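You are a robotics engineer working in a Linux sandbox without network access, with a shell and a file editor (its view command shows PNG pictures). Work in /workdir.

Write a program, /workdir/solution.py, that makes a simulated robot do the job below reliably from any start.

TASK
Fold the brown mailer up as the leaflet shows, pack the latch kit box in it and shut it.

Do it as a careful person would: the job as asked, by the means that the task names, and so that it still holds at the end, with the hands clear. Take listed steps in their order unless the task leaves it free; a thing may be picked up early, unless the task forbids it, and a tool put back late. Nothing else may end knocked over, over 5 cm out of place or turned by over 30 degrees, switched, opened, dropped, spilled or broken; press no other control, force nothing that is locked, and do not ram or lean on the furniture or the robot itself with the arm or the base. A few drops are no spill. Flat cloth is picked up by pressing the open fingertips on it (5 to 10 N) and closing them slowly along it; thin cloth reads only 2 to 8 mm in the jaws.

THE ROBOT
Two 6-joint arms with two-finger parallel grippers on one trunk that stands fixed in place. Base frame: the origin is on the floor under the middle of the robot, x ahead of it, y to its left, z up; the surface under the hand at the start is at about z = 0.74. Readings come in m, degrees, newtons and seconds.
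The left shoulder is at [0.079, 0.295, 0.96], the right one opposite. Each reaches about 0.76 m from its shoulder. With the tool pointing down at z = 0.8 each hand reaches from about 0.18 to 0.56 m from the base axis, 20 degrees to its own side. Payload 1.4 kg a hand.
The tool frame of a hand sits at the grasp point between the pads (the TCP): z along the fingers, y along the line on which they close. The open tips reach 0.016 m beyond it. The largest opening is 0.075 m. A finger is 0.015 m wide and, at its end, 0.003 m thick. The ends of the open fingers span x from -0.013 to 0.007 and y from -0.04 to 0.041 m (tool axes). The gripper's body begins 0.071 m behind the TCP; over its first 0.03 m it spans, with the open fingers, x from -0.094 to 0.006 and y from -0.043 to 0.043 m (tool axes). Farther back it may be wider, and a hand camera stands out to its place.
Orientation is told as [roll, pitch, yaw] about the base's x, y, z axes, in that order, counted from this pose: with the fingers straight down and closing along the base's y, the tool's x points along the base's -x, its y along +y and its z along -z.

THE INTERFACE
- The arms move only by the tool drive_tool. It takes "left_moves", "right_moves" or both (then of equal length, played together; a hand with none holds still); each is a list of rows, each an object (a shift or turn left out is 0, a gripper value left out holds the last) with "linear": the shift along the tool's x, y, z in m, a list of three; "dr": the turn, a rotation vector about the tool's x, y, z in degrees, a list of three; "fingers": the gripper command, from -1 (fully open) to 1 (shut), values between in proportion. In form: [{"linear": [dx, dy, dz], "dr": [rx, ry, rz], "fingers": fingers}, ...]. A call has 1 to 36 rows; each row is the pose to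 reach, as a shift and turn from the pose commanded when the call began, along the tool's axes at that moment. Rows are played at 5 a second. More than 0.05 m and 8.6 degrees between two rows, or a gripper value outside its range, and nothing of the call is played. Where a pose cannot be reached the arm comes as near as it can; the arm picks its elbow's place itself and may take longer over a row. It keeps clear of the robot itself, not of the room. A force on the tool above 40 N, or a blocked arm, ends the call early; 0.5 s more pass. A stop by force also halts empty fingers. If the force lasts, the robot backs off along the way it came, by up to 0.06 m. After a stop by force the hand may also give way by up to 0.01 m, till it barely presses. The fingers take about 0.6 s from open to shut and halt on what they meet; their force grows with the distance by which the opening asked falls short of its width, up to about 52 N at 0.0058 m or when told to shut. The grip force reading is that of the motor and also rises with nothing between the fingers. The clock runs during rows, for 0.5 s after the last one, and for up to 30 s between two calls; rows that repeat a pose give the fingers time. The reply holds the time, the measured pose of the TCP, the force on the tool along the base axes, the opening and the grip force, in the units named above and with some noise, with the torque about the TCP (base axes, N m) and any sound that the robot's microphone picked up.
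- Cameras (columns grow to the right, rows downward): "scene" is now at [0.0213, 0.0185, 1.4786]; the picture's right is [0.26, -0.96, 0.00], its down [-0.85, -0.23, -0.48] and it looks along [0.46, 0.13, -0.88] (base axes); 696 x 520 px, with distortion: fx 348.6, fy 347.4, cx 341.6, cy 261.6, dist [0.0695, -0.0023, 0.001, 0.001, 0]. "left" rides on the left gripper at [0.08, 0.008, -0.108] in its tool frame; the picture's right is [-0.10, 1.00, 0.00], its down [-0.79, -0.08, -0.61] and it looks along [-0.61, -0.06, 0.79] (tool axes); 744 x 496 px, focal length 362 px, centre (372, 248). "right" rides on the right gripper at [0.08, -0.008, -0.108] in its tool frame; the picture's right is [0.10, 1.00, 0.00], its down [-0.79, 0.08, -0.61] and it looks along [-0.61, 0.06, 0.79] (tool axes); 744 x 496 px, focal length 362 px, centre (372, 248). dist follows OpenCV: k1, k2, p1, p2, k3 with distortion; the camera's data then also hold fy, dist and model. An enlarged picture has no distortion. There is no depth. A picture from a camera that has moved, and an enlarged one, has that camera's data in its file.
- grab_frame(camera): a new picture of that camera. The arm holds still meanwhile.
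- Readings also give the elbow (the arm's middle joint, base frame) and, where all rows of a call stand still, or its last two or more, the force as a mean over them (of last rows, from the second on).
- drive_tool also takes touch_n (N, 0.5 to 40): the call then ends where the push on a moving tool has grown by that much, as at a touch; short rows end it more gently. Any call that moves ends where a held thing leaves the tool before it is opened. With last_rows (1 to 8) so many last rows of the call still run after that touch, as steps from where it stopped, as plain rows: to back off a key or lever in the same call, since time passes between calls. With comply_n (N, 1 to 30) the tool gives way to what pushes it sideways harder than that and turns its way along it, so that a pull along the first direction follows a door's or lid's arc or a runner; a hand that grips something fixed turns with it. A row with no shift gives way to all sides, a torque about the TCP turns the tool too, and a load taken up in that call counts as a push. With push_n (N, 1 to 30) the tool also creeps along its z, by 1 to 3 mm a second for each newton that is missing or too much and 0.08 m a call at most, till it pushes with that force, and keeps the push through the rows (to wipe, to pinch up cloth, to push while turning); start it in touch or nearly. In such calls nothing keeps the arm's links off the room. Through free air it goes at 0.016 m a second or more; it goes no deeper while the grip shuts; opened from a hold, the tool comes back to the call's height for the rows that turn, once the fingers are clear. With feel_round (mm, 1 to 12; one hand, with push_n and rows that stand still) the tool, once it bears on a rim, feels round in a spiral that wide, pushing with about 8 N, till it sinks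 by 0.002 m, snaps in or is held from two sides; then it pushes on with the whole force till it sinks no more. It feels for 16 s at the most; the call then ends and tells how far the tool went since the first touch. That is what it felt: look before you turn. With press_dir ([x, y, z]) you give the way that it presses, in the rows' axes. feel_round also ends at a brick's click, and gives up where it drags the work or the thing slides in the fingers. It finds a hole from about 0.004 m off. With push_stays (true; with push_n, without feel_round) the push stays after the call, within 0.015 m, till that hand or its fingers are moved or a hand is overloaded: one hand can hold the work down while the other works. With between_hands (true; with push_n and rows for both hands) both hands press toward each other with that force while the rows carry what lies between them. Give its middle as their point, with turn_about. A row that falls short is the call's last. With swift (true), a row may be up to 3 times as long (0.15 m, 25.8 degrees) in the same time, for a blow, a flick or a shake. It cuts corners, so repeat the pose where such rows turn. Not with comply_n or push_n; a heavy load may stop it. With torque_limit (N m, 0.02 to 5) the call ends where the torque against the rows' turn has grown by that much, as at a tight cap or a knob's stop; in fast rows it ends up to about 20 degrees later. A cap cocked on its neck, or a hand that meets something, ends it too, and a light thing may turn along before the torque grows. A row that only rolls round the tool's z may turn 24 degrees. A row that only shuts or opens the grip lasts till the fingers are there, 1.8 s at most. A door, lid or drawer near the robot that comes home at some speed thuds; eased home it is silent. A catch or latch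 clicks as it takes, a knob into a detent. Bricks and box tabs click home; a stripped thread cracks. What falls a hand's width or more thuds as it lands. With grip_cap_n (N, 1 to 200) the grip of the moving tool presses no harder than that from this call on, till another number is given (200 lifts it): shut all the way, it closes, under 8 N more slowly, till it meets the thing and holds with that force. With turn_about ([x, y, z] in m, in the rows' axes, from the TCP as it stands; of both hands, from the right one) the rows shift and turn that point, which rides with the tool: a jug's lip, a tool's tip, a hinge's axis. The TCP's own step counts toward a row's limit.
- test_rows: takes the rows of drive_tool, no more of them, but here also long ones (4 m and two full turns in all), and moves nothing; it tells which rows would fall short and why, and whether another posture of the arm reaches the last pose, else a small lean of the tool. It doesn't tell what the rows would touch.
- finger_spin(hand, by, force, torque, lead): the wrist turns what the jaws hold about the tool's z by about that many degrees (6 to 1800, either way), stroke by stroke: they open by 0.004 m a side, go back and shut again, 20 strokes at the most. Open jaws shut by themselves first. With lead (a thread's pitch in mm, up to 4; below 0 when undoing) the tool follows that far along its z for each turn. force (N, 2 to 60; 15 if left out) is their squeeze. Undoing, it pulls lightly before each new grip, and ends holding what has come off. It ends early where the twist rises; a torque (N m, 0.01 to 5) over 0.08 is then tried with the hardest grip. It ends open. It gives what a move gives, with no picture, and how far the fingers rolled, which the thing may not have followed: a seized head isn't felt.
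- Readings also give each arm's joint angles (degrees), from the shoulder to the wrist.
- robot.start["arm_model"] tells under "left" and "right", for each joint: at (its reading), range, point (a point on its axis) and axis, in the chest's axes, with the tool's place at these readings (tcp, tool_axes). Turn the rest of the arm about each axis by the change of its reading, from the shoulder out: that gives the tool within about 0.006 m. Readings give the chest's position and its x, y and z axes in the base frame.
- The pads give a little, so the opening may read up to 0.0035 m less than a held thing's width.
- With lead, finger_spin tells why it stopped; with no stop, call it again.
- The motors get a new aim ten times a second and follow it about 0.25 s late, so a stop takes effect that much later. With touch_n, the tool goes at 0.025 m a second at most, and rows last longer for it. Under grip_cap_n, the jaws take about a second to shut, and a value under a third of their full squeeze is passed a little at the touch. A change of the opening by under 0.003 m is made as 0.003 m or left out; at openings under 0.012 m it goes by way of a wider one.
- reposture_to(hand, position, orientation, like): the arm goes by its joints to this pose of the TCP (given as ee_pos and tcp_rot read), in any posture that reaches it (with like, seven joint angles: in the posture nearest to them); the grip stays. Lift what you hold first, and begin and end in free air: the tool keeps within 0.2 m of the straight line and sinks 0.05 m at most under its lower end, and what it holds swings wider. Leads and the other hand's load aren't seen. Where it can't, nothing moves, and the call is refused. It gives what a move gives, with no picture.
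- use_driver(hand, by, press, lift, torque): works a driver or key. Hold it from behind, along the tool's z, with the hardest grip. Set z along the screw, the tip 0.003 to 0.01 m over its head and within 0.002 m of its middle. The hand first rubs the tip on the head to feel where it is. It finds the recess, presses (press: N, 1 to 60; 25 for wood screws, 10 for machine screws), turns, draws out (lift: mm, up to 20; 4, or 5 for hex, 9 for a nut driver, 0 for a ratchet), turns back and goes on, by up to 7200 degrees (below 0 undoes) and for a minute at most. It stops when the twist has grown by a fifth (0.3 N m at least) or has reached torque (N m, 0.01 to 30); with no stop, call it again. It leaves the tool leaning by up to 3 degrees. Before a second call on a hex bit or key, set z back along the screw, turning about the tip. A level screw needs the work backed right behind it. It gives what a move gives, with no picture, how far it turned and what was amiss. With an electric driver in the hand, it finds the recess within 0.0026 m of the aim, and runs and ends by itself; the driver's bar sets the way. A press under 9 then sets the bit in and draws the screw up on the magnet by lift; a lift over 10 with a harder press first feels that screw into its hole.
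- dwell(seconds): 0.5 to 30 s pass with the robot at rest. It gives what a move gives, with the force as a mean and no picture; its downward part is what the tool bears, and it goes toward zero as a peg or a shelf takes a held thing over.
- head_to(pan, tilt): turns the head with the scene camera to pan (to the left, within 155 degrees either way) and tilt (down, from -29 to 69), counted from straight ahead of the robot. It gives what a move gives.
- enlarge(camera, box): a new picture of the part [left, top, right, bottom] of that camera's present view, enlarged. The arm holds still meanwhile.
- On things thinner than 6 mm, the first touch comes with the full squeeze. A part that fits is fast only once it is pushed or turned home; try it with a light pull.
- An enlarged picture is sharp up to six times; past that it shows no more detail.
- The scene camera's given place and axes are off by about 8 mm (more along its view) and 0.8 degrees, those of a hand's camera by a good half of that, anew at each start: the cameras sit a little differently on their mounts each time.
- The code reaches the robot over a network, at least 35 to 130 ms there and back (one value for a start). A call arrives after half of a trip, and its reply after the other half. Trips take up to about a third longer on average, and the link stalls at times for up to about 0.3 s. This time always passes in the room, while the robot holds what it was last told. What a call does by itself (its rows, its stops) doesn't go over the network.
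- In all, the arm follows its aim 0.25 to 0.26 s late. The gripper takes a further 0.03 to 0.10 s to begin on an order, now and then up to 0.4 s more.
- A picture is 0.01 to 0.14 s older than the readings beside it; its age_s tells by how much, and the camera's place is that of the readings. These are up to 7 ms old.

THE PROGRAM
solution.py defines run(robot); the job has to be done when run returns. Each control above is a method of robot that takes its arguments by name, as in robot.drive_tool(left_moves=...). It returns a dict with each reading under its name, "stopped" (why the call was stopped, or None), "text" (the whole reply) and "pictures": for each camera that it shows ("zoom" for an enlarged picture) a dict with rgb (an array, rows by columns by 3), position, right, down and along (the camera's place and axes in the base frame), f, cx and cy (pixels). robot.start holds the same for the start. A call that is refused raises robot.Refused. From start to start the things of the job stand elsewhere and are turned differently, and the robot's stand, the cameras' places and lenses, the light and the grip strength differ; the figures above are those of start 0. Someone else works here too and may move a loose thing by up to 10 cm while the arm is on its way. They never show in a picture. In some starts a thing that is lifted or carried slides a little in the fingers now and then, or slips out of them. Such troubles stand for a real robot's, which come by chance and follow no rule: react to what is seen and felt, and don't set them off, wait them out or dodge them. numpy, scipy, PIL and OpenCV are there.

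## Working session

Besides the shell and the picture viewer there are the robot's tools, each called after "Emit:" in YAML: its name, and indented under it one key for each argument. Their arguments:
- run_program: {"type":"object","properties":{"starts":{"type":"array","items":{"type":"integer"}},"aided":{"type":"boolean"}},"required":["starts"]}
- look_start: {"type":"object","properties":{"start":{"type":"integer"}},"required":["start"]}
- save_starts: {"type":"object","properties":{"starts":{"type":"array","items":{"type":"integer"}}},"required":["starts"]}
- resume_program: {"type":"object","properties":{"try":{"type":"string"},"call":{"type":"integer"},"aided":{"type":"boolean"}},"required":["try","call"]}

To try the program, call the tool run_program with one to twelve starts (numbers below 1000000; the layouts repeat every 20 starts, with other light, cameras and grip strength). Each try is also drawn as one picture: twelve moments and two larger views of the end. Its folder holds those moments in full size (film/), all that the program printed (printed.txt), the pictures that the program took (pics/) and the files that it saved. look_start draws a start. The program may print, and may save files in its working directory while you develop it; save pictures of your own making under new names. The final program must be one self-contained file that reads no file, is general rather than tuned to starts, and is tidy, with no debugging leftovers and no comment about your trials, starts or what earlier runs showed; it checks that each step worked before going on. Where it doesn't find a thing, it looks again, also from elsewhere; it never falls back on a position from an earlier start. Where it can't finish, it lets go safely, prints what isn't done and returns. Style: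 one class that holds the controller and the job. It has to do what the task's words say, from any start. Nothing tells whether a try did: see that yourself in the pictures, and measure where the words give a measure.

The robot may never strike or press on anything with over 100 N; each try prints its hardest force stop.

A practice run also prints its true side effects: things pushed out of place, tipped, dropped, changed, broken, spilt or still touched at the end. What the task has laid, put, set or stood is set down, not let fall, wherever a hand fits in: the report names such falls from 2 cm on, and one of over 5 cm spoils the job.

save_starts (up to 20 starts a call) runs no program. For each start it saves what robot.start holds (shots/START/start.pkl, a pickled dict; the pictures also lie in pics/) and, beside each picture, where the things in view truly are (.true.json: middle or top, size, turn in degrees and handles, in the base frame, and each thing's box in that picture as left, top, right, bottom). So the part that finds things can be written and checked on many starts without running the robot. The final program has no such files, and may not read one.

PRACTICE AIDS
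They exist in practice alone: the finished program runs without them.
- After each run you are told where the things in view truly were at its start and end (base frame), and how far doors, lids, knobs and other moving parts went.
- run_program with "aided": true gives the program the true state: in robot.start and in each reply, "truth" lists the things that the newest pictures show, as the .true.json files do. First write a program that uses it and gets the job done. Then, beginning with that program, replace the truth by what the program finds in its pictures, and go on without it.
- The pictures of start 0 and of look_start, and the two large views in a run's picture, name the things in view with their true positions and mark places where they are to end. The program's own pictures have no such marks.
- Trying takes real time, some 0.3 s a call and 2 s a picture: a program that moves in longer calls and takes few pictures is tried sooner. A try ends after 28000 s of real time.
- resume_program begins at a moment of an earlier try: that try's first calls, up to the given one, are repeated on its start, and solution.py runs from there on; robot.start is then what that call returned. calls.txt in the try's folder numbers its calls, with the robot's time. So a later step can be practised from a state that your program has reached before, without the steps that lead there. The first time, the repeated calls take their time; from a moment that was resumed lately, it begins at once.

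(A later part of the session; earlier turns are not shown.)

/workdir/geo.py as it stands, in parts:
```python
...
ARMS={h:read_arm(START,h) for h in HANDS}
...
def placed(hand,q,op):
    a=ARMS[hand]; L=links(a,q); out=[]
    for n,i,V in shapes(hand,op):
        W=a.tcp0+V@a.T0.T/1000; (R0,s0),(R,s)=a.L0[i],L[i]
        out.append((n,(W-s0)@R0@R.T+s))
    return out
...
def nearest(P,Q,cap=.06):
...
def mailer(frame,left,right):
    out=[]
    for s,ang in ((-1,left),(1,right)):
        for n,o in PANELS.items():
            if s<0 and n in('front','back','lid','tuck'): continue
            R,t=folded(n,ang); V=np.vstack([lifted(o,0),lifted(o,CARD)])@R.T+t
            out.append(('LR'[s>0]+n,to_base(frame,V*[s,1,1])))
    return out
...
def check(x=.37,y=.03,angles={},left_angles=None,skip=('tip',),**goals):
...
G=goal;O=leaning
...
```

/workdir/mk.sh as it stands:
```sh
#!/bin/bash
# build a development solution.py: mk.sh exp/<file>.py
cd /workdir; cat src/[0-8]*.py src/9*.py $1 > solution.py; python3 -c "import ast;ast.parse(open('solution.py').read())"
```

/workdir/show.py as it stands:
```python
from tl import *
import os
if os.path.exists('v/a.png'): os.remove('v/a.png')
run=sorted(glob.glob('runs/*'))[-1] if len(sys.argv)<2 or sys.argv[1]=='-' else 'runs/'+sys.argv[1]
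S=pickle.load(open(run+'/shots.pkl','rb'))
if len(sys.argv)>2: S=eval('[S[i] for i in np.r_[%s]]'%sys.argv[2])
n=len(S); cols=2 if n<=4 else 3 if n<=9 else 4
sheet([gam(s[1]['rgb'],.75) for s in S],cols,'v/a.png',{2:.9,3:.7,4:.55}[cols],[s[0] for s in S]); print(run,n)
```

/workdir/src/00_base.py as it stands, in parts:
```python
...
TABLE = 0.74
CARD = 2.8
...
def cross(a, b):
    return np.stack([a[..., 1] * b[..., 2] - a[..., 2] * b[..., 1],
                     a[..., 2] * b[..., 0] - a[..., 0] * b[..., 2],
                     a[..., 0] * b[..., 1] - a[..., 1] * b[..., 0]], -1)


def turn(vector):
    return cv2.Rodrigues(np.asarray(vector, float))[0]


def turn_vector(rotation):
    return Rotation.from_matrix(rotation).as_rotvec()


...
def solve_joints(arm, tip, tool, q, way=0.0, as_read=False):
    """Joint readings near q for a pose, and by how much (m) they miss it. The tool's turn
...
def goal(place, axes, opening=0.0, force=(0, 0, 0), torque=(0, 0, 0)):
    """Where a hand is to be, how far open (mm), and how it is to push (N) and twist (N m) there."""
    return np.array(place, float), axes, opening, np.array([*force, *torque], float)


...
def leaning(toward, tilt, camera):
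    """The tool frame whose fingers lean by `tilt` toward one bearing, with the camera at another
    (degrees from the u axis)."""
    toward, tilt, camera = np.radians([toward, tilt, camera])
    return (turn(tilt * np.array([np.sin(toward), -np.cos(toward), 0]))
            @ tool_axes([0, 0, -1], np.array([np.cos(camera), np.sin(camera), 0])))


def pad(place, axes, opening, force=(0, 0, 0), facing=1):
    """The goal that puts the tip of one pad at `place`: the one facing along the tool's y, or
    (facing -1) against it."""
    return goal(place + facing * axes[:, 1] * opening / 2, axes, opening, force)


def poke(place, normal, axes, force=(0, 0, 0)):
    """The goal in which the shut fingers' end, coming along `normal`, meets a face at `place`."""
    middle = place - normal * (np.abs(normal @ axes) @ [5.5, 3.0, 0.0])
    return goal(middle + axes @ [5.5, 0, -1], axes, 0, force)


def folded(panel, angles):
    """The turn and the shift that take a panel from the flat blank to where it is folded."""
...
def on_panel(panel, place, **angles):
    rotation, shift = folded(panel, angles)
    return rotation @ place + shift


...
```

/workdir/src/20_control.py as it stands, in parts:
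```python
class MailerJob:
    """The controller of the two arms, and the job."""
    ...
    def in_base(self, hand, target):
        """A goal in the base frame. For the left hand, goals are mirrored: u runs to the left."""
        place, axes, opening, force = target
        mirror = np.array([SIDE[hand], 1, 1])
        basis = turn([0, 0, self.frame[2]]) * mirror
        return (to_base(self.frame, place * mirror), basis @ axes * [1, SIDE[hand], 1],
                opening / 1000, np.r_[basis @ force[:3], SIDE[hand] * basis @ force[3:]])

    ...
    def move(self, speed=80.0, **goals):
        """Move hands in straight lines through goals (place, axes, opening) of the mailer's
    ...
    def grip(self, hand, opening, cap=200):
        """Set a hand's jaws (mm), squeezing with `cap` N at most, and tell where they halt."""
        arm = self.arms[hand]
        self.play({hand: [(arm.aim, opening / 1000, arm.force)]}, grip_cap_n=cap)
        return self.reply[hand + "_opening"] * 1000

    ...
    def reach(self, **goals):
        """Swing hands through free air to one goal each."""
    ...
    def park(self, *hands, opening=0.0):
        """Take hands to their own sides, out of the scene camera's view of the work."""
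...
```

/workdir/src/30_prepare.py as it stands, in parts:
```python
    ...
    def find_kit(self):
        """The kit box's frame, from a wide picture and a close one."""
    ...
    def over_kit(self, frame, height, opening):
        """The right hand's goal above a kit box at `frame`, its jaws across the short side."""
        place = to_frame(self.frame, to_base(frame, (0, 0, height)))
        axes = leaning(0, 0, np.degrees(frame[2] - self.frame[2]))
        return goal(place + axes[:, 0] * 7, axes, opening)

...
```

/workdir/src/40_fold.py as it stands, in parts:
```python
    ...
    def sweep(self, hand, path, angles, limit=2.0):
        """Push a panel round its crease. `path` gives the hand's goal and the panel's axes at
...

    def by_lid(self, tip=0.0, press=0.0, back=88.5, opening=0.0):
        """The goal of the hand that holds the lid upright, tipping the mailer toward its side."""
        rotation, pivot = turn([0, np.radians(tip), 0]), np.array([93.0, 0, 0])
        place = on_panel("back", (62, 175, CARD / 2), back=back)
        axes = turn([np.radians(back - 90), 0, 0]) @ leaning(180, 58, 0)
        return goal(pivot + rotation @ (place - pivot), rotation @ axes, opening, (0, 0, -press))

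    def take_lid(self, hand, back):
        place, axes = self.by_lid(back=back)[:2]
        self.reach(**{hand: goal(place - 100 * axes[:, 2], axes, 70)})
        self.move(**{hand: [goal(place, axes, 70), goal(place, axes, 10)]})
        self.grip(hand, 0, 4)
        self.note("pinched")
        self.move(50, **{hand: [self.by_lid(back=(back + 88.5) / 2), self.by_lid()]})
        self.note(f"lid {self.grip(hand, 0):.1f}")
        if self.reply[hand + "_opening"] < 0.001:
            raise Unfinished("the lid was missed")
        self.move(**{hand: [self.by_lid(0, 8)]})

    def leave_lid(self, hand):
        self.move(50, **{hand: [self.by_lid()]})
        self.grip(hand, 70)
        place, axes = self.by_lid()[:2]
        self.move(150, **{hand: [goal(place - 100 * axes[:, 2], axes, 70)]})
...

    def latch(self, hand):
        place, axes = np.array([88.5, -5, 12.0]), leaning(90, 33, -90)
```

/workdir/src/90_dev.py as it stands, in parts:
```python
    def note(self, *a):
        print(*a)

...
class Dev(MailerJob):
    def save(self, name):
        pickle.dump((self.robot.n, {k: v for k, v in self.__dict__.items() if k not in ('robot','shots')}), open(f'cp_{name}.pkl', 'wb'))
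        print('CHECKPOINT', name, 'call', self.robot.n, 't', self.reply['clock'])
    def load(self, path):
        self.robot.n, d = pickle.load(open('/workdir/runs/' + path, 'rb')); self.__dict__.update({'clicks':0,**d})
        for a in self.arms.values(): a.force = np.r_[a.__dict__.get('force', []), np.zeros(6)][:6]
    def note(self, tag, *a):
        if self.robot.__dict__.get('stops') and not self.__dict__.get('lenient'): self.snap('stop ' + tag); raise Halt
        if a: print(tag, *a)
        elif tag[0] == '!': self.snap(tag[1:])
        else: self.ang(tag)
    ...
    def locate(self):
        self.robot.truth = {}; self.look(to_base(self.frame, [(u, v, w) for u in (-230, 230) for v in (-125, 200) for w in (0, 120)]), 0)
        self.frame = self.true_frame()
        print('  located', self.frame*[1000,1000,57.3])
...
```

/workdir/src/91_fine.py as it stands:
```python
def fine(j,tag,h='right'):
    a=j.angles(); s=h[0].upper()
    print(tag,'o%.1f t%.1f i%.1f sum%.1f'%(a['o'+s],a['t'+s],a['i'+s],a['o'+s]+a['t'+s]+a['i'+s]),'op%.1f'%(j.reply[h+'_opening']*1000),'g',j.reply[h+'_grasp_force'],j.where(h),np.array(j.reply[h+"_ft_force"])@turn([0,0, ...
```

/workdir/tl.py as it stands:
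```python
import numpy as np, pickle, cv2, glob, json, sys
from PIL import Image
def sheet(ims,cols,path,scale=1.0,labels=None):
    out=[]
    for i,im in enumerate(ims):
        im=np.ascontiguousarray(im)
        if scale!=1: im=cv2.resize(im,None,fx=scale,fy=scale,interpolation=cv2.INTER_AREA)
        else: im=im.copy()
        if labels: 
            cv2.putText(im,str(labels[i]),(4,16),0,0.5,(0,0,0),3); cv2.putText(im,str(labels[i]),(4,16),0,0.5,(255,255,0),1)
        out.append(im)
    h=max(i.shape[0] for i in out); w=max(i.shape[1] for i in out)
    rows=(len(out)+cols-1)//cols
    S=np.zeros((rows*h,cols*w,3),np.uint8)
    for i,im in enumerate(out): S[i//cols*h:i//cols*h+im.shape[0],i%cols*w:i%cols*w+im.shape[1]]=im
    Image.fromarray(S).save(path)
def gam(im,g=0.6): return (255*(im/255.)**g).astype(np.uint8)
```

```bash
cd /workdir; python3 - <<'E'
s=open('src/40_fold.py').read()
i=s.index("    def latch(self, hand):")
s=s[:i]+'''    def latch(self, hand):
        """Pinch a rolled wall lightly, and press its tabs home with the palm."""
        axes = leaning(90, 45, -90)

        def at(w, opening, press=0.0):
            return goal((88.5, 25, w), axes, opening, (0, 0, -press), (0.04 * press, 0, 0))

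        self.clicks = 0
        self.move(30, **{hand: [goal((88.5, -5, 14), leaning(90, 33, -90), 14), at(18, 14), at(16, 9)]})
        self.grip(hand, 0, 3)
        self.move(20, **{hand: [at(10, 0, 4), at(8, 0, 20), at(8, 0, 20)]})
        self.note(f"pressed {self.clicks}")
        self.move(20, **{hand: [at(12, 0)]})
        self.grip(hand, 25)
        self.move(**{hand: [goal(at(12, 0)[0] - 100 * axes[:, 2], axes, 25)]})
        self.note("!rolled")
'''
s=s.replace('''    def by_lid(self, tip=0.0, press=0.0, back=88.5, opening=0.0):''','''    def by_lid(self, tip=0.0, press=0.0, back=88.5, opening=0.0, high=False):''')
s=s.replace('''on_panel("back", (62, 175, CARD / 2), back=back)''','''on_panel("back", (*((55, 225) if high else (62, 175)), CARD / 2), back=back)''')
s=s.replace('''    def take_lid(self, hand, back):
        place, axes = self.by_lid(back=back)[:2]''','''    def take_lid(self, hand, back, high=False):
        place, axes = self.by_lid(back=back, high=high)[:2]''')
s=s.replace('''[self.by_lid(back=(back + 88.5) / 2), self.by_lid()]''','''[self.by_lid(back=(back + 88.5) / 2, high=high), self.by_lid(high=high)]''')
s=s.replace('''        self.move(**{hand: [self.by_lid(0, 8)]})

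    def leave_lid(self, hand):
        self.move(50, **{hand: [self.by_lid()]})
        self.grip(hand, 70)
        place, axes = self.by_lid()[:2]''','''        self.move(**{hand: [self.by_lid(0, 8, high=high)]})

    def leave_lid(self, hand, high=False):
        self.move(50, **{hand: [self.by_lid(high=high)]})
        self.grip(hand, 70)
        place, axes = self.by_lid(high=high)[:2]''')
open('src/40_fold.py','w').write(s)
E
cat > src/50_shut.py <<'E'

    # ---- Packing and shutting ----

    def pack(self):
        kit = self.find_kit()
        self.reach(right=self.over_kit(kit, 100, 75))
        self.move(right=[self.over_kit(kit, 8, 75)])
        self.note(f"kit {self.grip('right', 0, 30)}")
        axes = leaning(90, 11, 0)
        self.move(right=[self.over_kit(kit, 30, 0), goal((190, 0, 95), axes), goal((7, 0, 95), axes),
                         goal((7, 3, 24), axes)])
        self.note("!inside")
        self.move(20, right=[goal((7, 3, 14), axes)])
        self.note(f"down {self.grip('right', 58)}")
        self.move(right=[goal((7, 0, 60), axes, 58), goal((7, -5, 95), axes, 58), goal((190, -20, 110), axes, 58)])
        self.note("!packed")

    def fold_wing(self, hand, peak):
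        first, last = (190, 58, -80), (135, 55, -120)

        def at(angle, push=1.0):
            angles = {"back": 89, "wing": angle}
            face = folded("wing", angles)[0]
            axes = leaning(*(np.array(first) + np.subtract(last, first) * max(angle, 0) / 142))
            return poke(on_panel("wing", (124, 192, 0), **angles), face[:, 2], axes,
                        2.5 * push * face[:, 2]), face

        place, axes = at(-24, 0)[0][:2]
        self.reach(**{hand: goal(place + [60, 0, 10], axes)})
        self.move(**{hand: [goal(place, axes)]})
        self.sweep(hand, at, [-24, 15, 45, 75, 100, 120, 135, peak], 1.5)
        self.reply = self.robot.dwell(seconds=15)
        self.note("!wing")
        self.move(80, **{hand: [at(b, max(b - 80, 0) / 60)[0] for b in range(130, 59, -10)]})
        place, axes = at(60, 0)[0][:2]
        self.move(150, **{hand: [goal(place + [60, 0, 30], axes)]})
E
cat > exp/w1.py <<'E'
def experiment(j):
    j.load('071_start0/cp_box.pkl')
    j.pack(); print(j.robot.truth['latch kit box']); j.park('right'); j.locate(); j.save('packed')
    j.verbose=1
    j.take_lid('left',89); j.fold_wing('right',144); j.note('!w1'); j.save('wing1')
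    j.verbose=0
    j.take_lid('right',89,True); j.leave_lid('left'); j.locate(); j.fold_wing('left',144); j.note('!w2'); j.save('wings')
E
./mk.sh exp/w1.py
```

```text
(no output)
```

Emit:
resume_program:
  try: "071_start0"
  call: 348
  aided: true

```text
start 0: the program ran to its end; ended at 620 s after 14 calls; force stops 0; side effects: none; picture: runs/072_start0/film.png
truly, at the start (base frame, m): brown mailer middle [0.375, 0.164, 0.741], turned -127.0 degrees; latch kit box middle [0.454, -0.119, 0.754], turned -2.0 degrees; brown mailer inside top [0.379, 0.162, 0.743], turned -127.0 degrees; brown mailer front wall middle [0.303, 0.218, 0.741], turned to 0.0 degrees (shut 90.0, open 0.0); brown mailer left front ear middle [0.373, 0.311, 0.741], turned to -0.0 degrees (shut 90.0, open 0.0); brown mailer left outer wall middle [0.45, 0.264, 0.741], turned to -0.0 degrees (shut 90.0, open 0.0); brown mailer right front ear middle [0.234, 0.124, 0.741], turned to -0.0 degrees (shut 90.0, open 0.0); brown mailer right outer wall middle [0.301, 0.064, 0.741], turned to -0.0 degrees (shut 90.0, open 0.0); brown mailer back wall middle [0.448, 0.11, 0.741], turned to -0.0 degrees (shut 90.0, open 0.0); brown mailer left wall top middle [0.471, 0.292, 0.741], turned to 0.0 degrees (shut 90.0, open 0.0); brown mailer left back ear middle [0.516, 0.204, 0.741], turned to 0.0 degrees (shut 90.0, open 0.0); brown mailer right wall top middle [0.28, 0.036, 0.741], turned to 0.0 degrees (shut 90.0, open 0.0); brown mailer left inner wall middle [0.491, 0.32, 0.741], turned to 0.0 degrees (shut 90.0, open 0.0); brown mailer right back ear middle [0.378, 0.018, 0.741], turned to 0.0 degrees (shut 90.0, open 0.0); brown mailer right inner wall middle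 [0.259, 0.008, 0.741], turned to 0.0 degrees (shut 90.0, open 0.0); brown mailer lid middle [0.519, 0.057, 0.741], turned to -0.0 degrees (shut 90.0, open 0.0)
truly, at the end (base frame, m): brown mailer middle [0.3, 0.149, 0.741], turned -130.0 degrees; latch kit box middle [0.415, 0.02, 0.754], turned 90.0 degrees; brown mailer inside top [0.304, 0.147, 0.743], turned -130.0 degrees; brown mailer left front ear middle [0.332, 0.24, 0.772], turned to 89.5 degrees (shut 90.0, open 0.0); brown mailer left wall top middle [0.358, 0.219, 0.805], turned to 82.6 degrees (shut 90.0, open 0.0); brown mailer left outer wall middle [0.36, 0.221, 0.773], turned to 89.6 degrees (shut 90.0, open 0.0); brown mailer left inner wall middle [0.356, 0.216, 0.774], turned to 96.7 degrees (shut 90.0, open 0.0); brown mailer left lid wing middle [0.412, 0.194, 0.863], turned to -1.0 degrees (shut 90.0, open 0.0); brown mailer front wall middle [0.255, 0.187, 0.773], turned to 89.4 degrees (shut 90.0, open 0.0); brown mailer tuck flap middle [0.342, 0.115, 0.947], turned to -0.2 degrees (shut 90.0, open 0.0); brown mailer lid middle [0.344, 0.113, 0.862], turned to 1.3 degrees (shut 90.0, open 0.0); brown mailer right wall top middle [0.243, 0.08, 0.804], turned to 90.6 degrees (shut 90.0, open 0.0); brown mailer back wall middle [0.346, 0.112, 0.773], turned to 90.5 degrees (shut 90.0, open 0.0); brown mailer right inner wall middle [0.245, 0.083, 0.773], turned to 88.8 degrees (shut 90.0, open 0.0); brown mailer right outer wall middle [0.241, 0.077, 0.773], turned to 89.6 degrees (shut 90.0, open 0.0); ice chest middle [0.517, -0.73, 0.828], turned -90.0 degrees
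truly, parts that move: brown mailer front wall turns from 90 (shut) to 0 (open) degrees: 0 at the start, 0 to 89.4 on the way, 89.4 at the end; brown mailer left front ear turns from 90 (shut) to 0 (open) degrees: -0 at the start, -0 to 89.5 on the way, 89.5 at the end; brown mailer left outer wall turns from 90 (shut) to 0 (open) degrees: -0 at the start, -0 to 89.6 on the way, 89.6 at the end; brown mailer right front ear turns from 90 (shut) to 0 (open) degrees: -0 at the start, -0 to 89.7 on the way, 89.5 at the end; brown mailer right outer wall turns from 90 (shut) to 0 (open) degrees: -0 at the start, -0 to 90.1 on the way, 89.6 at the end; brown mailer back wall turns from 90 (shut) to 0 (open) degrees: -0 at the start, -0 to 90.5 on the way, 90.5 at the end; brown mailer left wall top turns from 90 (shut) to 0 (open) degrees: 0 at the start, 0 to 82.6 on the way, 82.6 at the end; brown mailer left back ear turns from 90 (shut) to 0 (open) degrees: 0 at the start, 0 to 89.5 on the way, 89.5 at the end
[kit 49.9]  | 0 0 y0.3 | r:262 133 3 F(0 1 2)
[inside] B=90 eLB=90 eRF=90 iL=97 iR=89 oL=90 oR=90 tL=83 tR=91 | -120 -111 y-38.4 | r:11 -1 20 F(-0 0 -1)
[down 57.7]  | -122 -115 y-39.2 | r:11 -1 9 F(1 -1 1)
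[packed] B=90 F=89 eLF=90 iL=97 iR=89 oL=90 oR=90 tL=83 tR=91 | -123 -116 y-38.9 | r:189 -21 109 F(-1 2 0)
{'name': 'latch kit box', 'centre': [0.415, 0.02, 0.754], 'size': [0.104, 0.05, 0.028], 'yaw': 90.0, 'tilt': 0, 'foot_top_z': [0.74, 0.768]}
  located [ 298.8  155.5 -129.8]
CHECKPOINT packed call 361 t 619.6
UNFINISHED the left arm does not reach its place
[unfinished] B=90 F=89 eLF=90 eRF=90 iL=97 iR=89 oL=90 oR=90 tL=83 tR=91 | 0 -0 y-0.0 |
```

```bash
cd /workdir; ls runs/072_start0/film; python3 - <<'E'
from tl import *
import glob
F=sorted(glob.glob('runs/072_start0/film/*'))
from PIL import Image
print(Image.open(F[0]).size)
sheet([np.array(Image.open(f).convert('RGB')) for f in F[2:8]],3,'v/a.png',.6,[f[-12:] for f in F[2:8]])
E
```

```text
00_569s.png
01_569s.png
02_569s.png
03_600s.png
04_600s.png
05_600s.png
06_600s.png
07_600s.png
08_600s.png
09_620s.png
10_620s.png
11_620s.png
(640, 400)
```

View /workdir/v/a.png

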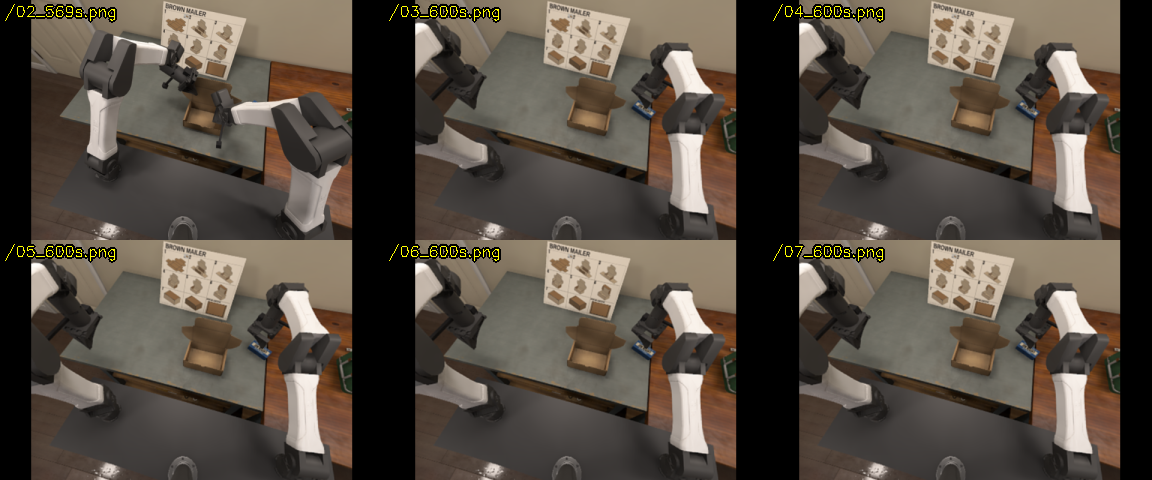

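```bash
cd /workdir; cat >> geo.py <<'E'
def path(h,goals,angles,left_angles=None,x=.415,y=.03,skip=(),n=6,ignore=()):
    j=MailerJob.__new__(MailerJob); j.frame=np.array([x,y,-np.pi/2]); a=ARMS[h]; q=a.at
    M=[p for p in mailer(j.frame,{**angles,**(left_angles or {})},angles) if p[1][:,2].max()>TABLE+.004 and p[0] not in ignore]
    for g0,g1 in zip(goals,goals[1:]):
        out=[]; ms=0
        for s in np.linspace(0,1,n):
            g=G(g0[0]+s*(g1[0]-g0[0]),turn(s*turn_vector(g1[1]@g0[1].T))@g0[1],g0[2]+s*(g1[2]-g0[2]))
            q,miss=solve_joints(a,*j.in_base(h,g)[:2],q); ms=max(ms,miss)
            d=nearest([p for p in placed(h,q,g[2]) if p[0] not in skip],M); out.append((round(d[0]*1000),round(s,1),d[1]))
        print(g1[0],np.degrees(q).round().astype(int),min(out),'MISS%.0f'%(ms*1000) if ms>.001 else '')
BOX=dict(front=89,back=89,outer=90,top=90,inner=90,front_ear=90,back_ear=90)
E
cat > o.py <<'E'
from geo import *
ax=O(90,11,0); k=O(0,0,-30)
path('right',[G((268,130,100),k,75),G((268,130,8),k,75),G((268,130,30),k,50),G((190,0,95),ax,50),G((7,0,95),ax,50),G((7,3,14),ax,50)],BOX)
path('right',[G((268,130,30),k,50),G((260,0,30),ax,50),G((170,-15,90),ax,50),G((7,-15,90),ax,50),G((7,-5,75),ax,50),G((7,3,14),ax,50)],BOX)
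E
OMP_NUM_THREADS=1 python3 o.py
```

```text
[268. 130.   8.] [ 12  72  38  69  90 -48] (60, np.float64(0.0), '-') MISS4
[268. 130.  30.] [ 12  71  36  72  90 -48] (60, np.float64(0.0), '-') 
[190.   0.  95.] [ 31  25 104  40  96 -60] (0, np.float64(0.4), 'body/Rwing') 
[ 7.  0. 95.] [ 49  53  56  62  98 -41] (20, np.float64(0.2), 'finger/Rtuck') 
[ 7.  3. 14.] [ 49  59  63  49  98 -41] (12, np.float64(1.0), 'finger/Rfront') 
[260.   0.  30.] [ 20  28 118  23  94 -70] (19, np.float64(0.4), 'body/Rwing') 
[170. -15.  90.] [ 34  25 105  40  96 -56] (24, np.float64(0.4), 'finger/Rwing') 
[  7. -15.  90.] [ 51  51  62  59  99 -40] (25, np.float64(0.4), 'tip/Rtop') 
[ 7. -5. 75.] [ 50  53  61  58  99 -41] (25, np.float64(1.0), 'finger/Rlid') 
[ 7.  3. 14.] [ 49  59  63  49  98 -41] (12, np.float64(1.0), 'finger/Rfront') 
```

```bash
cd /workdir; python3 - <<'E'
s=open('src/50_shut.py').read()
s=s.replace('''[self.over_kit(kit, 30, 0), goal((190, 0, 95), axes), goal((7, 0, 95), axes),
                         goal((7, 3, 24), axes)]''','''[self.over_kit(kit, 25, 0)] + [goal(place, axes) for place in (
            (260, -10, 30), (170, -15, 92), (7, -12, 92), (7, -3, 70), (7, 3, 24))]''')
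open('src/50_shut.py','w').write(s)
E
./mk.sh exp/w1.py
```

```text
(no output)
```

Emit:
resume_program:
  try: "071_start0"
  call: 348
  aided: true

```text
start 0: the program ran to its end; ended at 714 s after 57 calls; force stops 0; side effects: spares mailer lid is still touched; spares mailer flap is still touched; picture: runs/073_start0/film.png
truly, at the start (base frame, m): brown mailer middle [0.375, 0.164, 0.741], turned -127.0 degrees; latch kit box middle [0.454, -0.119, 0.754], turned -2.0 degrees; brown mailer inside top [0.379, 0.162, 0.743], turned -127.0 degrees; brown mailer front wall middle [0.303, 0.218, 0.741], turned to 0.0 degrees (shut 90.0, open 0.0); brown mailer left front ear middle [0.373, 0.311, 0.741], turned to -0.0 degrees (shut 90.0, open 0.0); brown mailer left outer wall middle [0.45, 0.264, 0.741], turned to -0.0 degrees (shut 90.0, open 0.0); brown mailer right front ear middle [0.234, 0.124, 0.741], turned to -0.0 degrees (shut 90.0, open 0.0); brown mailer right outer wall middle [0.301, 0.064, 0.741], turned to -0.0 degrees (shut 90.0, open 0.0); brown mailer back wall middle [0.448, 0.11, 0.741], turned to -0.0 degrees (shut 90.0, open 0.0); brown mailer left wall top middle [0.471, 0.292, 0.741], turned to 0.0 degrees (shut 90.0, open 0.0); brown mailer left back ear middle [0.516, 0.204, 0.741], turned to 0.0 degrees (shut 90.0, open 0.0); brown mailer right wall top middle [0.28, 0.036, 0.741], turned to 0.0 degrees (shut 90.0, open 0.0); brown mailer left inner wall middle [0.491, 0.32, 0.741], turned to 0.0 degrees (shut 90.0, open 0.0); brown mailer right back ear middle [0.378, 0.018, 0.741], turned to 0.0 degrees (shut 90.0, open 0.0); brown mailer right inner wall middle [0.259, 0.008, 0.741], turned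 to 0.0 degrees (shut 90.0, open 0.0); brown mailer lid middle [0.519, 0.057, 0.741], turned to -0.0 degrees (shut 90.0, open 0.0)
truly, at the end (base frame, m): brown mailer middle [0.415, 0.024, 0.742], turned -91.0 degrees; latch kit box middle [0.414, 0.022, 0.757], turned 88.0 degrees; brown mailer inside top [0.419, 0.024, 0.743], turned -91.0 degrees; brown mailer right lid wing middle [0.452, -0.059, 0.864], turned to 87.1 degrees (shut 90.0, open 0.0); brown mailer tuck flap middle [0.481, 0.023, 0.947], turned to -0.5 degrees (shut 90.0, open 0.0); brown mailer lid middle [0.477, 0.024, 0.862], turned to -2.2 degrees (shut 90.0, open 0.0); brown mailer left lid wing middle [0.455, 0.109, 0.864], turned to 82.2 degrees (shut 90.0, open 0.0); brown mailer right wall top middle [0.413, -0.066, 0.805], turned to 90.5 degrees (shut 90.0, open 0.0); brown mailer left wall top middle [0.416, 0.115, 0.805], turned to 82.6 degrees (shut 90.0, open 0.0); brown mailer right back ear middle [0.446, -0.066, 0.772], turned to 89.5 degrees (shut 90.0, open 0.0); brown mailer right inner wall middle [0.414, -0.062, 0.773], turned to 88.9 degrees (shut 90.0, open 0.0); brown mailer back wall middle [0.474, 0.024, 0.773], turned to 89.6 degrees (shut 90.0, open 0.0); brown mailer right outer wall middle [0.413, -0.069, 0.773], turned to 89.6 degrees (shut 90.0, open 0.0); brown mailer left outer wall middle [0.416, 0.118, 0.773], turned to 89.6 degrees (shut 90.0, open 0.0); brown mailer left inner wall middle [0.416, 0.111, 0.774], turned to 96.7 degrees (shut 90.0, open 0.0); brown mailer front wall middle [0.355, 0.025, 0.773], turned to 89.5 degrees (shut 90.0, open 0.0)
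truly, parts that move: brown mailer front wall turns from 90 (shut) to 0 (open) degrees: 0 at the start, 0 to 89.5 on the way, 89.5 at the end; brown mailer left front ear turns from 90 (shut) to 0 (open) degrees: -0 at the start, -0 to -0 on the way, -0 at the end; brown mailer left outer wall turns from 90 (shut) to 0 (open) degrees: -0 at the start, -0 to 89.6 on the way, 89.6 at the end; brown mailer right front ear turns from 90 (shut) to 0 (open) degrees: -0 at the start, -0 to -0 on the way, -0 at the end; brown mailer right outer wall turns from 90 (shut) to 0 (open) degrees: -0 at the start, -0 to 89.6 on the way, 89.6 at the end; brown mailer back wall turns from 90 (shut) to 0 (open) degrees: -0 at the start, -0 to 89.8 on the way, 89.6 at the end; brown mailer left wall top turns from 90 (shut) to 0 (open) degrees: 0 at the start, 0 to 82.6 on the way, 82.6 at the end; brown mailer left back ear turns from 90 (shut) to 0 (open) degrees: 0 at the start, 0 to 0 on the way, 0 at the end
[kit 49.9]  | 0 0 y0.3 | r:262 132 3 F(-0 -0 1)
[inside] B=89 F=89 eRB=90 iL=97 iR=89 oL=90 oR=90 tL=83 tR=91 | 0 0 y0.3 | r:9 -1 18 F(0 -0 -1)
[down 57.7]  | 0 0 y0.3 | r:9 1 13 F(1 -0 2)
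[packed] B=89 F=89 eRB=90 iL=97 iR=89 oL=90 oR=90 tL=83 tR=91 | 0 0 y0.3 | r:189 -22 110 F(-2 1 0)
{'name': 'latch kit box', 'centre': [0.415, 0.022, 0.757], 'size': [0.104, 0.05, 0.028], 'yaw': 89.0, 'tilt': 0, 'foot_top_z': [0.743, 0.771]}
  located [413.2  31.1 -90.9]
CHECKPOINT packed call 361 t 620.5
[pinched]  | 0 0 y0.3 | l:66 60 115 F(-0 -2 1)
[lid 2.1] lid=-0.8 | 0 1 y0.3 |
[15 [ 0.1  3.7 -3.3]] wR=16 | 0 -0 y-0.4 | l:65 61 113 F(1 -1 8) r:125 49 131 F(1 4 0)
[45 [-0.9  0.6  0.9]] wR=40 | -0 -1 y-0.7 | r:118 31 134 F(2 4 -1)
[75 [-0.3 -1.4  0.2]] wR=72 | -0 -1 y-0.7 | r:98 17 136 F(2 2 -1)
[100 [ 1.6 -0.9  0.4]] wR=98 | -0 -1 y-0.6 | r:78 16 136 F(1 0 -0)
[120 [1.9 0.3 0.2]] wR=118 | -0 -1 y-0.5 | r:63 20 134 F(1 1 -1)
[135 [1.  1.2 1. ]] wR=132 | 0 -0 y-0.3 | r:55 24 133 F(1 1 -1)
[144 [ 1.2 -1.4 -0.9]] wR=145 | 0 -0 y-0.3 | r:49 30 136 F(1 -2 -0)
[wing] B=90 F=89 eRB=90 iL=97 iR=89 oL=90 oR=90 tL=83 tR=90 wR=146 | 0 0 y0.0 |
[w1] B=90 F=89 eRB=90 iL=97 iR=89 oL=90 oR=90 tL=83 tR=90 wR=87 | 0 0 y0.0 | r:167 22 163 F(0 1 -0)
CHECKPOINT wing1 call 381 t 664.4
[pinched]  | 0 0 y0.0 | r:58 62 163 F(2 -1 2)
[lid 2.3]  | 0 0 y0.0 |
  located [413.2  30.8 -90.9]
[144 [ 0.5 -0.4  0.8]] lid=-2.1 wL=139 | 0 -1 y0.4 | l:49 28 135 F(2 -1 -0) r:58 61 160 F(1 1 7)
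[wing] B=90 F=90 eRB=90 iL=97 iR=89 lid=-2.2 oL=90 oR=90 tL=83 tR=90 wL=138 wR=87 | 0 -0 y-0.1 |
[w2] B=90 F=90 eRB=90 iL=97 iR=89 lid=-2.2 oL=90 oR=90 tL=83 tR=90 wL=82 wR=87 | 0 -0 y-0.2 | l:168 24 167 F(-1 -1 0)
CHECKPOINT wings call 405 t 713.5
```

```bash
cd /workdir
cat >> src/50_shut.py <<'E'

    def crease_tuck(self, hand, peak):
        """Pinch the tuck flap and roll it forward."""
        def at(angle, press=0.0, opening=0.0):
            place, crease = on_panel("tuck", (52, 272, CARD / 2), back=89.5, tuck=angle), [52, 60, 179]
            bend = press / 4 * min(angle / 13, 1)
            force = np.array([0, bend, -press])
            return goal(place, turn([np.radians(angle), 0, 0]) @ leaning(180, 58, 0), opening, force,
                        cross((crease - place) / 1000, force) + [0.16 * bend, 0, 0])

        self.move(50, **{hand: [self.by_lid(high=True)]})
        self.grip(hand, 16)
        self.move(**{hand: [at(0, 0, 16)]})
        self.grip(hand, 0)
        self.move(**{hand: [at(angle, 4) for angle in np.linspace(0, peak, 7)]})
        self.reply = self.robot.dwell(seconds=15)
        self.note("!tuck")
        self.move(**{hand: [at(angle, (angle - 45) / 10) for angle in (75, 60, 45)]})
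        self.grip(hand, 20)
        place, axes = at(45)[:2]
        self.move(**{hand: [goal(place - 70 * axes[:, 2], axes, 20)]})
        self.note("!creased")

    def tuck_in(self, hand):
        # The tuck flap's slope; the lid's crease; the hand's roll and opening; the push along v and w.
        course = np.array([
            (20, 0, -22, 70, 0, 0), (45, 1, -22, 70, 0, 0), (66, 6, -22, 70, 0.1, -2.1),
            (95, 10, -22, 70, 1.2, -4.9), (114, 14, -22, 70, 1.2, -4.9), (134, 22, -25, 66, 1.8, -4.9),
            (144, 30, -27, 54, 0.5, -4), (159, 45, -12, 54, 0, -2.5), (174, 60, 2, 54, 0, -2),
            (180, 68, 10, 55, 0, -2)])

        def at(slope):
            lid, roll, opening, *push = (np.interp(slope, course[:, 0], c) for c in course.T[1:])
            place = on_panel("tuck", (15, 268.5, 0), back=89.5, lid=lid, tuck=slope - lid)
            axes = turn([np.radians(roll), 0, 0]) @ leaning(180, 45, 0)
            return pad(place, axes, opening, (0, *push), facing=-1), np.eye(3)

        if hand is None:
            return at
        place, axes = at(20)[0][:2]
        self.move(**{hand: [goal(place + [60, 0, 40], axes, 70), at(20)[0]]})
        self.sweep(hand, at, [20, 45, 66, 95, 114, 134, 144, 152, 159, 167, 174, 180], 1.0)
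        self.note("!tucked")
E
cat > o.py <<'E'
from geo import *
j=MailerJob.__new__(MailerJob); at=j.tuck_in(None)
for s,l in ((20,0),(66,6),(95,10),(134,22),(144,30),(159,45),(180,68)):
    print(s,at(s)[0][0],check(.413,.03,{**BOX,'wing':85,'lid':l,'tuck':s-l},right=at(s)[0],skip=('tip',)))
E
OMP_NUM_THREADS=1 python3 o.py
cat > exp/w2.py <<'E'
def experiment(j):
    j.load('073_start0/cp_wings.pkl'); j.park('left')
    j.crease_tuck('right',86); j.locate(); j.save('tuck'); j.verbose=1
    j.tuck_in('right'); j.save('tucked')
E
./mk.sh exp/w2.py
```

```text
20 [ 15.   83.6 196.4] r [ 24  70   9  86  41 -54] MISS21 z 195:camera rob 60:- card 0:finger/Rtuck | 
66 [ 15.   52.5 179.8] r [ 25  66  18  86  41 -51] MISS2 z 195:camera rob 60:- card 23:finger/Rtuck | 
95 [ 15.   41.1 163.1] r [ 26  60  33  79  41 -52] z 179:camera rob 60:- card 23:finger/Rtuck | 
134 [ 15.   23.3 136. ] r [ 27  56  48  71  40 -51] z 150:camera rob 60:- card 11:finger/Rtuck | 
144 [ 15.    7.  126.9] r [ 27  53  55  67  39 -50] z 140:camera rob 60:- card 6:finger/Rtuck | 
159 [ 15.   -7.4 111.2] r [ 30  37  86  37  47 -47] z 131:camera rob 60:- card 3:finger/Rtuck | 
180 [ 15.  -20.9  80.9] r [ 36  25 116   1  60 -48] z 103:camera rob 60:- card 0:finger/Rtuck | 
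```

```bash
cd /workdir; python3 - <<'E'
s=open('src/50_shut.py').read()
s=s.replace('''(20, 0, -22, 70, 0, 0), (45, 1, -22, 70, 0, 0), (66, 6, -22, 70, 0.1, -2.1),
            (95, 10, -22, 70, 1.2, -4.9), (114, 14, -22, 70, 1.2, -4.9), (134, 22, -25, 66, 1.8, -4.9),
            (144, 30, -27, 54''','''(20, 0, -5, 60, 0, 0), (45, 1, -7, 64, 0, 0), (66, 6, -10, 70, 0.1, -2.1),
            (95, 10, -15, 70, 1.2, -4.9), (114, 14, -19, 70, 1.2, -4.9), (134, 22, -23, 66, 1.8, -4.9),
            (144, 30, -25, 54''')
s=s.replace('''        if hand is None:
            return at
''','')
open('src/50_shut.py','w').write(s)
E
./mk.sh exp/w2.py
```

```text
(no output)
```

Emit:
resume_program:
  try: "073_start0"
  call: 405
  aided: true

```text
start 0: the program ran to its end; ended at 761 s after 26 calls; force stops 0; side effects: spares mailer lid is still touched; spares mailer flap is still touched; picture: runs/074_start0/film.png
truly, at the start (base frame, m): brown mailer middle [0.375, 0.164, 0.741], turned -127.0 degrees; latch kit box middle [0.454, -0.119, 0.754], turned -2.0 degrees; brown mailer inside top [0.379, 0.162, 0.743], turned -127.0 degrees; brown mailer front wall middle [0.303, 0.218, 0.741], turned to 0.0 degrees (shut 90.0, open 0.0); brown mailer left front ear middle [0.373, 0.311, 0.741], turned to -0.0 degrees (shut 90.0, open 0.0); brown mailer left outer wall middle [0.45, 0.264, 0.741], turned to -0.0 degrees (shut 90.0, open 0.0); brown mailer right front ear middle [0.234, 0.124, 0.741], turned to -0.0 degrees (shut 90.0, open 0.0); brown mailer right outer wall middle [0.301, 0.064, 0.741], turned to -0.0 degrees (shut 90.0, open 0.0); brown mailer back wall middle [0.448, 0.11, 0.741], turned to -0.0 degrees (shut 90.0, open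 0.0); brown mailer left wall top middle [0.471, 0.292, 0.741], turned to 0.0 degrees (shut 90.0, open 0.0); brown mailer left back ear middle [0.516, 0.204, 0.741], turned to 0.0 degrees (shut 90.0, open 0.0); brown mailer right wall top middle [0.28, 0.036, 0.741], turned to 0.0 degrees (shut 90.0, open 0.0); brown mailer left inner wall middle [0.491, 0.32, 0.741], turned to 0.0 degrees (shut 90.0, open 0.0); brown mailer right back ear middle [0.378, 0.018, 0.741], turned to 0.0 degrees (shut 90.0, open 0.0); brown mailer right inner wall middle [0.259, 0.008, 0.741], turned to 0.0 degrees (shut 90.0, open 0.0); brown mailer lid middle [0.519, 0.057, 0.741], turned to -0.0 degrees (shut 90.0, open 0.0)
truly, at the end (base frame, m): brown mailer middle [0.422, 0.026, 0.741], turned -88.0 degrees; brown mailer inside top [0.426, 0.026, 0.743], turned -88.0 degrees; brown mailer lid middle [0.422, 0.026, 0.809], turned to 84.3 degrees (shut 90.0, open 0.0); brown mailer tuck flap middle [0.345, 0.023, 0.794], turned to 48.5 degrees (shut 90.0, open 0.0); brown mailer front wall middle [0.362, 0.024, 0.773], turned to 89.6 degrees (shut 90.0, open 0.0); brown mailer right wall top middle [0.425, -0.064, 0.805], turned to 90.3 degrees (shut 90.0, open 0.0); brown mailer right lid wing middle [0.422, -0.057, 0.786], turned to 88.9 degrees (shut 90.0, open 0.0); brown mailer right inner wall middle [0.424, -0.06, 0.773], turned to 89.1 degrees (shut 90.0, open 0.0); brown mailer right outer wall middle [0.425, -0.068, 0.773], turned to 89.6 degrees (shut 90.0, open 0.0); brown mailer back wall middle [0.48, 0.028, 0.773], turned to 91.2 degrees (shut 90.0, open 0.0); brown mailer right back ear middle [0.457, -0.063, 0.771], turned to 89.5 degrees (shut 90.0, open 0.0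); brown mailer left lid wing middle [0.417, 0.108, 0.786], turned to 88.9 degrees (shut 90.0, open 0.0); brown mailer left wall top middle [0.419, 0.116, 0.805], turned to 82.6 degrees (shut 90.0, open 0.0); brown mailer left inner wall middle [0.419, 0.112, 0.774], turned to 96.7 degrees (shut 90.0, open 0.0); brown mailer left outer wall middle [0.419, 0.119, 0.773], turned to 89.6 degrees (shut 90.0, open 0.0); mailer leaflet middle [0.816, 0.167, 0.873], turned -93.0 degrees
truly, parts that move: brown mailer front wall turns from 90 (shut) to 0 (open) degrees: 0 at the start, 0 to 89.6 on the way, 89.6 at the end; brown mailer left front ear turns from 90 (shut) to 0 (open) degrees: -0 at the start, -0 to -0 on the way, -0 at the end; brown mailer left outer wall turns from 90 (shut) to 0 (open) degrees: -0 at the start, -0 to 89.6 on the way, 89.6 at the end; brown mailer right front ear turns from 90 (shut) to 0 (open) degrees: -0 at the start, -0 to -0 on the way, -0 at the end; brown mailer right outer wall turns from 90 (shut) to 0 (open) degrees: -0 at the start, -0 to 89.6 on the way, 89.6 at the end; brown mailer back wall turns from 90 (shut) to 0 (open) degrees: -0 at the start, -0 to 91.2 on the way, 91.2 at the end; brown mailer left wall top turns from 90 (shut) to 0 (open) degrees: 0 at the start, 0 to 82.6 on the way, 82.6 at the end; brown mailer left back ear turns from 90 (shut) to 0 (open) degrees: 0 at the start, 0 to 0 on the way, 0 at the end
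[tuck] B=89 F=90 eRB=90 iL=97 iR=89 oL=90 oR=90 tL=83 tR=90 tuck=82 wL=84 wR=86 | -1 1 y0.9 | r:52 23 183 F(1 -0 5)
[creased] B=89 F=90 eRB=90 iL=97 iR=89 oL=90 oR=90 tL=83 tR=90 tuck=47 wL=84 wR=86 | -2 0 y0.3 |
  located [413.7  33.2 -90.5]
CHECKPOINT tuck call 418 t 745.4
[45 [-3.1 -2.2  5.7]] lid=2.6 tuck=48 | 0 0 y0.0 |
[66 [-2.1 -4.2  4.2]] B=91 lid=9.2 | 0 -0 y-0.0 | r:17 59 183 F(-1 3 2)
[95 [-1.8 -0.1  3.1]] lid=21 tuck=51 | 0 -0 y-0.0 | r:17 43 164 F(1 -2 2)
[114 [-1.2  4.5 -2.7]] lid=26 | 0 -0 y-0.0 | r:16 32 156 F(2 -3 4)
[134 [ 0.7  0.6 -3.7]] lid=36 tuck=49 wL=87 | -0 0 y-0.1 | r:14 23 141 F(0 -2 6)
[144 [-1.6  6.9  5.5]] lid=50 wL=88 wR=88 | 1 6 y2.1 | r:17 1 122 F(0 1 3)
[152 [-1.   2.8 -0.6]] lid=55 | 1 6 y2.1 | r:16 -4 120 F(-1 2 3)
[159 [ 1.   1.3 -3.1]] lid=60 | 1 6 y2.1 | r:14 -9 114 F(-1 2 2)
[167 [-0.   2.7  0.6]] lid=69 | 1 6 y2.1 | r:15 -16 101 F(-0 1 1)
[174 [ 0.5  2.  -1. ]] lid=75 | 1 6 y2.1 | r:14 -19 93 F(-1 0 1)
[180 [0.5 2.2 2.3]] lid=84 | 1 6 y2.1 | r:15 -23 79 F(-1 0 1)
[tucked] B=91 F=90 eRB=90 iL=97 iR=89 lid=84 oL=90 oR=90 tL=83 tR=90 tuck=48 wL=89 wR=89 | 1 6 y2.1 |
CHECKPOINT tucked call 431 t 760.6
```

```bash
cd /workdir; python3 show.py
```

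```text
runs/074_start0 3
```

View /workdir/v/a.png

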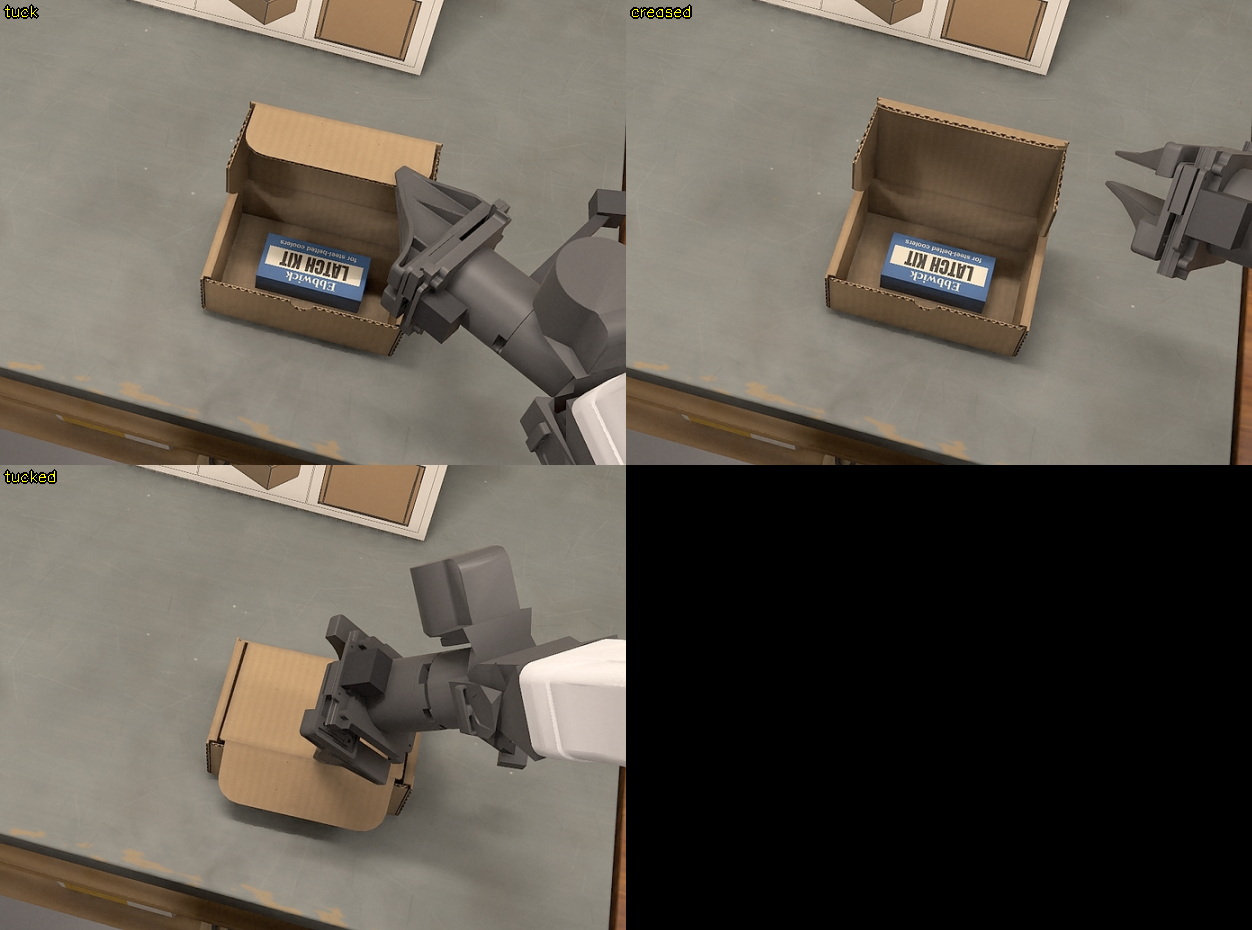

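```bash
cd /workdir
python3 - <<'E'
s=open('src/50_shut.py').read()
i=s.index("    def tuck_in(self, hand):")
s=s[:i]+'''    def tuck_in(self, hand):
        # The tuck flap's slope; the lid's crease; the front fingertip's distance from the flap's
        # crease; the hand's roll; the rear fingertip's distance from the lid; the push along v and w.
        course = np.array([
            (25, 0, 48, -5, 40, 0, 0), (50, 3, 48, -7, 35, -0.3, -0.5), (72, 11, 48, -10, 25, -0.3, -1.8),
            (98, 14, 48, -12, 15, 0.4, -3.2), (126, 14, 46, -12, 0, 0.8, -4), (144, 29, 42, -12, 0, 0.8, -4),
            (160, 45, 38, -2, 0, 0.8, -3.5), (175, 60, 36, 12, 0, 0.8, -3.5), (181, 68, 34, 18, 0, 0.8, -3.5)])

        def at(slope):
            lid, far, roll, gap, *push = (np.interp(slope, course[:, 0], c) for c in course.T[1:])
            place = on_panel("tuck", (15, 236.5 + far, 0), back=90.5, lid=lid, tuck=slope - lid)
            axes = turn([np.radians(roll), 0, 0]) @ leaning(180, 45, 0)
            face, origin = folded("lid", {"back": 90.5, "lid": lid})
            opening = (place - origin) @ face[:, 2] / (axes[:, 1] @ face[:, 2]) + gap
            return pad(place, axes, min(opening, 74), (0, *push), facing=-1), np.eye(3)

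        place, axes, opening = at(25)[0][:3]
        self.move(**{hand: [goal(place + [60, 0, 40], axes, opening), at(25)[0]]})
        self.sweep(hand, at, [25, 50, 72, 98, 112, 126, 144, 160, 175, 181], 1.0)
        self.note("!tucked")
'''
open('src/50_shut.py','w').write(s)
E
cat > exp/w2.py <<'E'
def experiment(j):
    j.load('074_start0/cp_tuck.pkl'); j.verbose=1
    j.tuck_in('right'); j.save('tucked'); print(j.reply['right_opening'])
E
./mk.sh exp/w2.py
```

```text
(no output)
```

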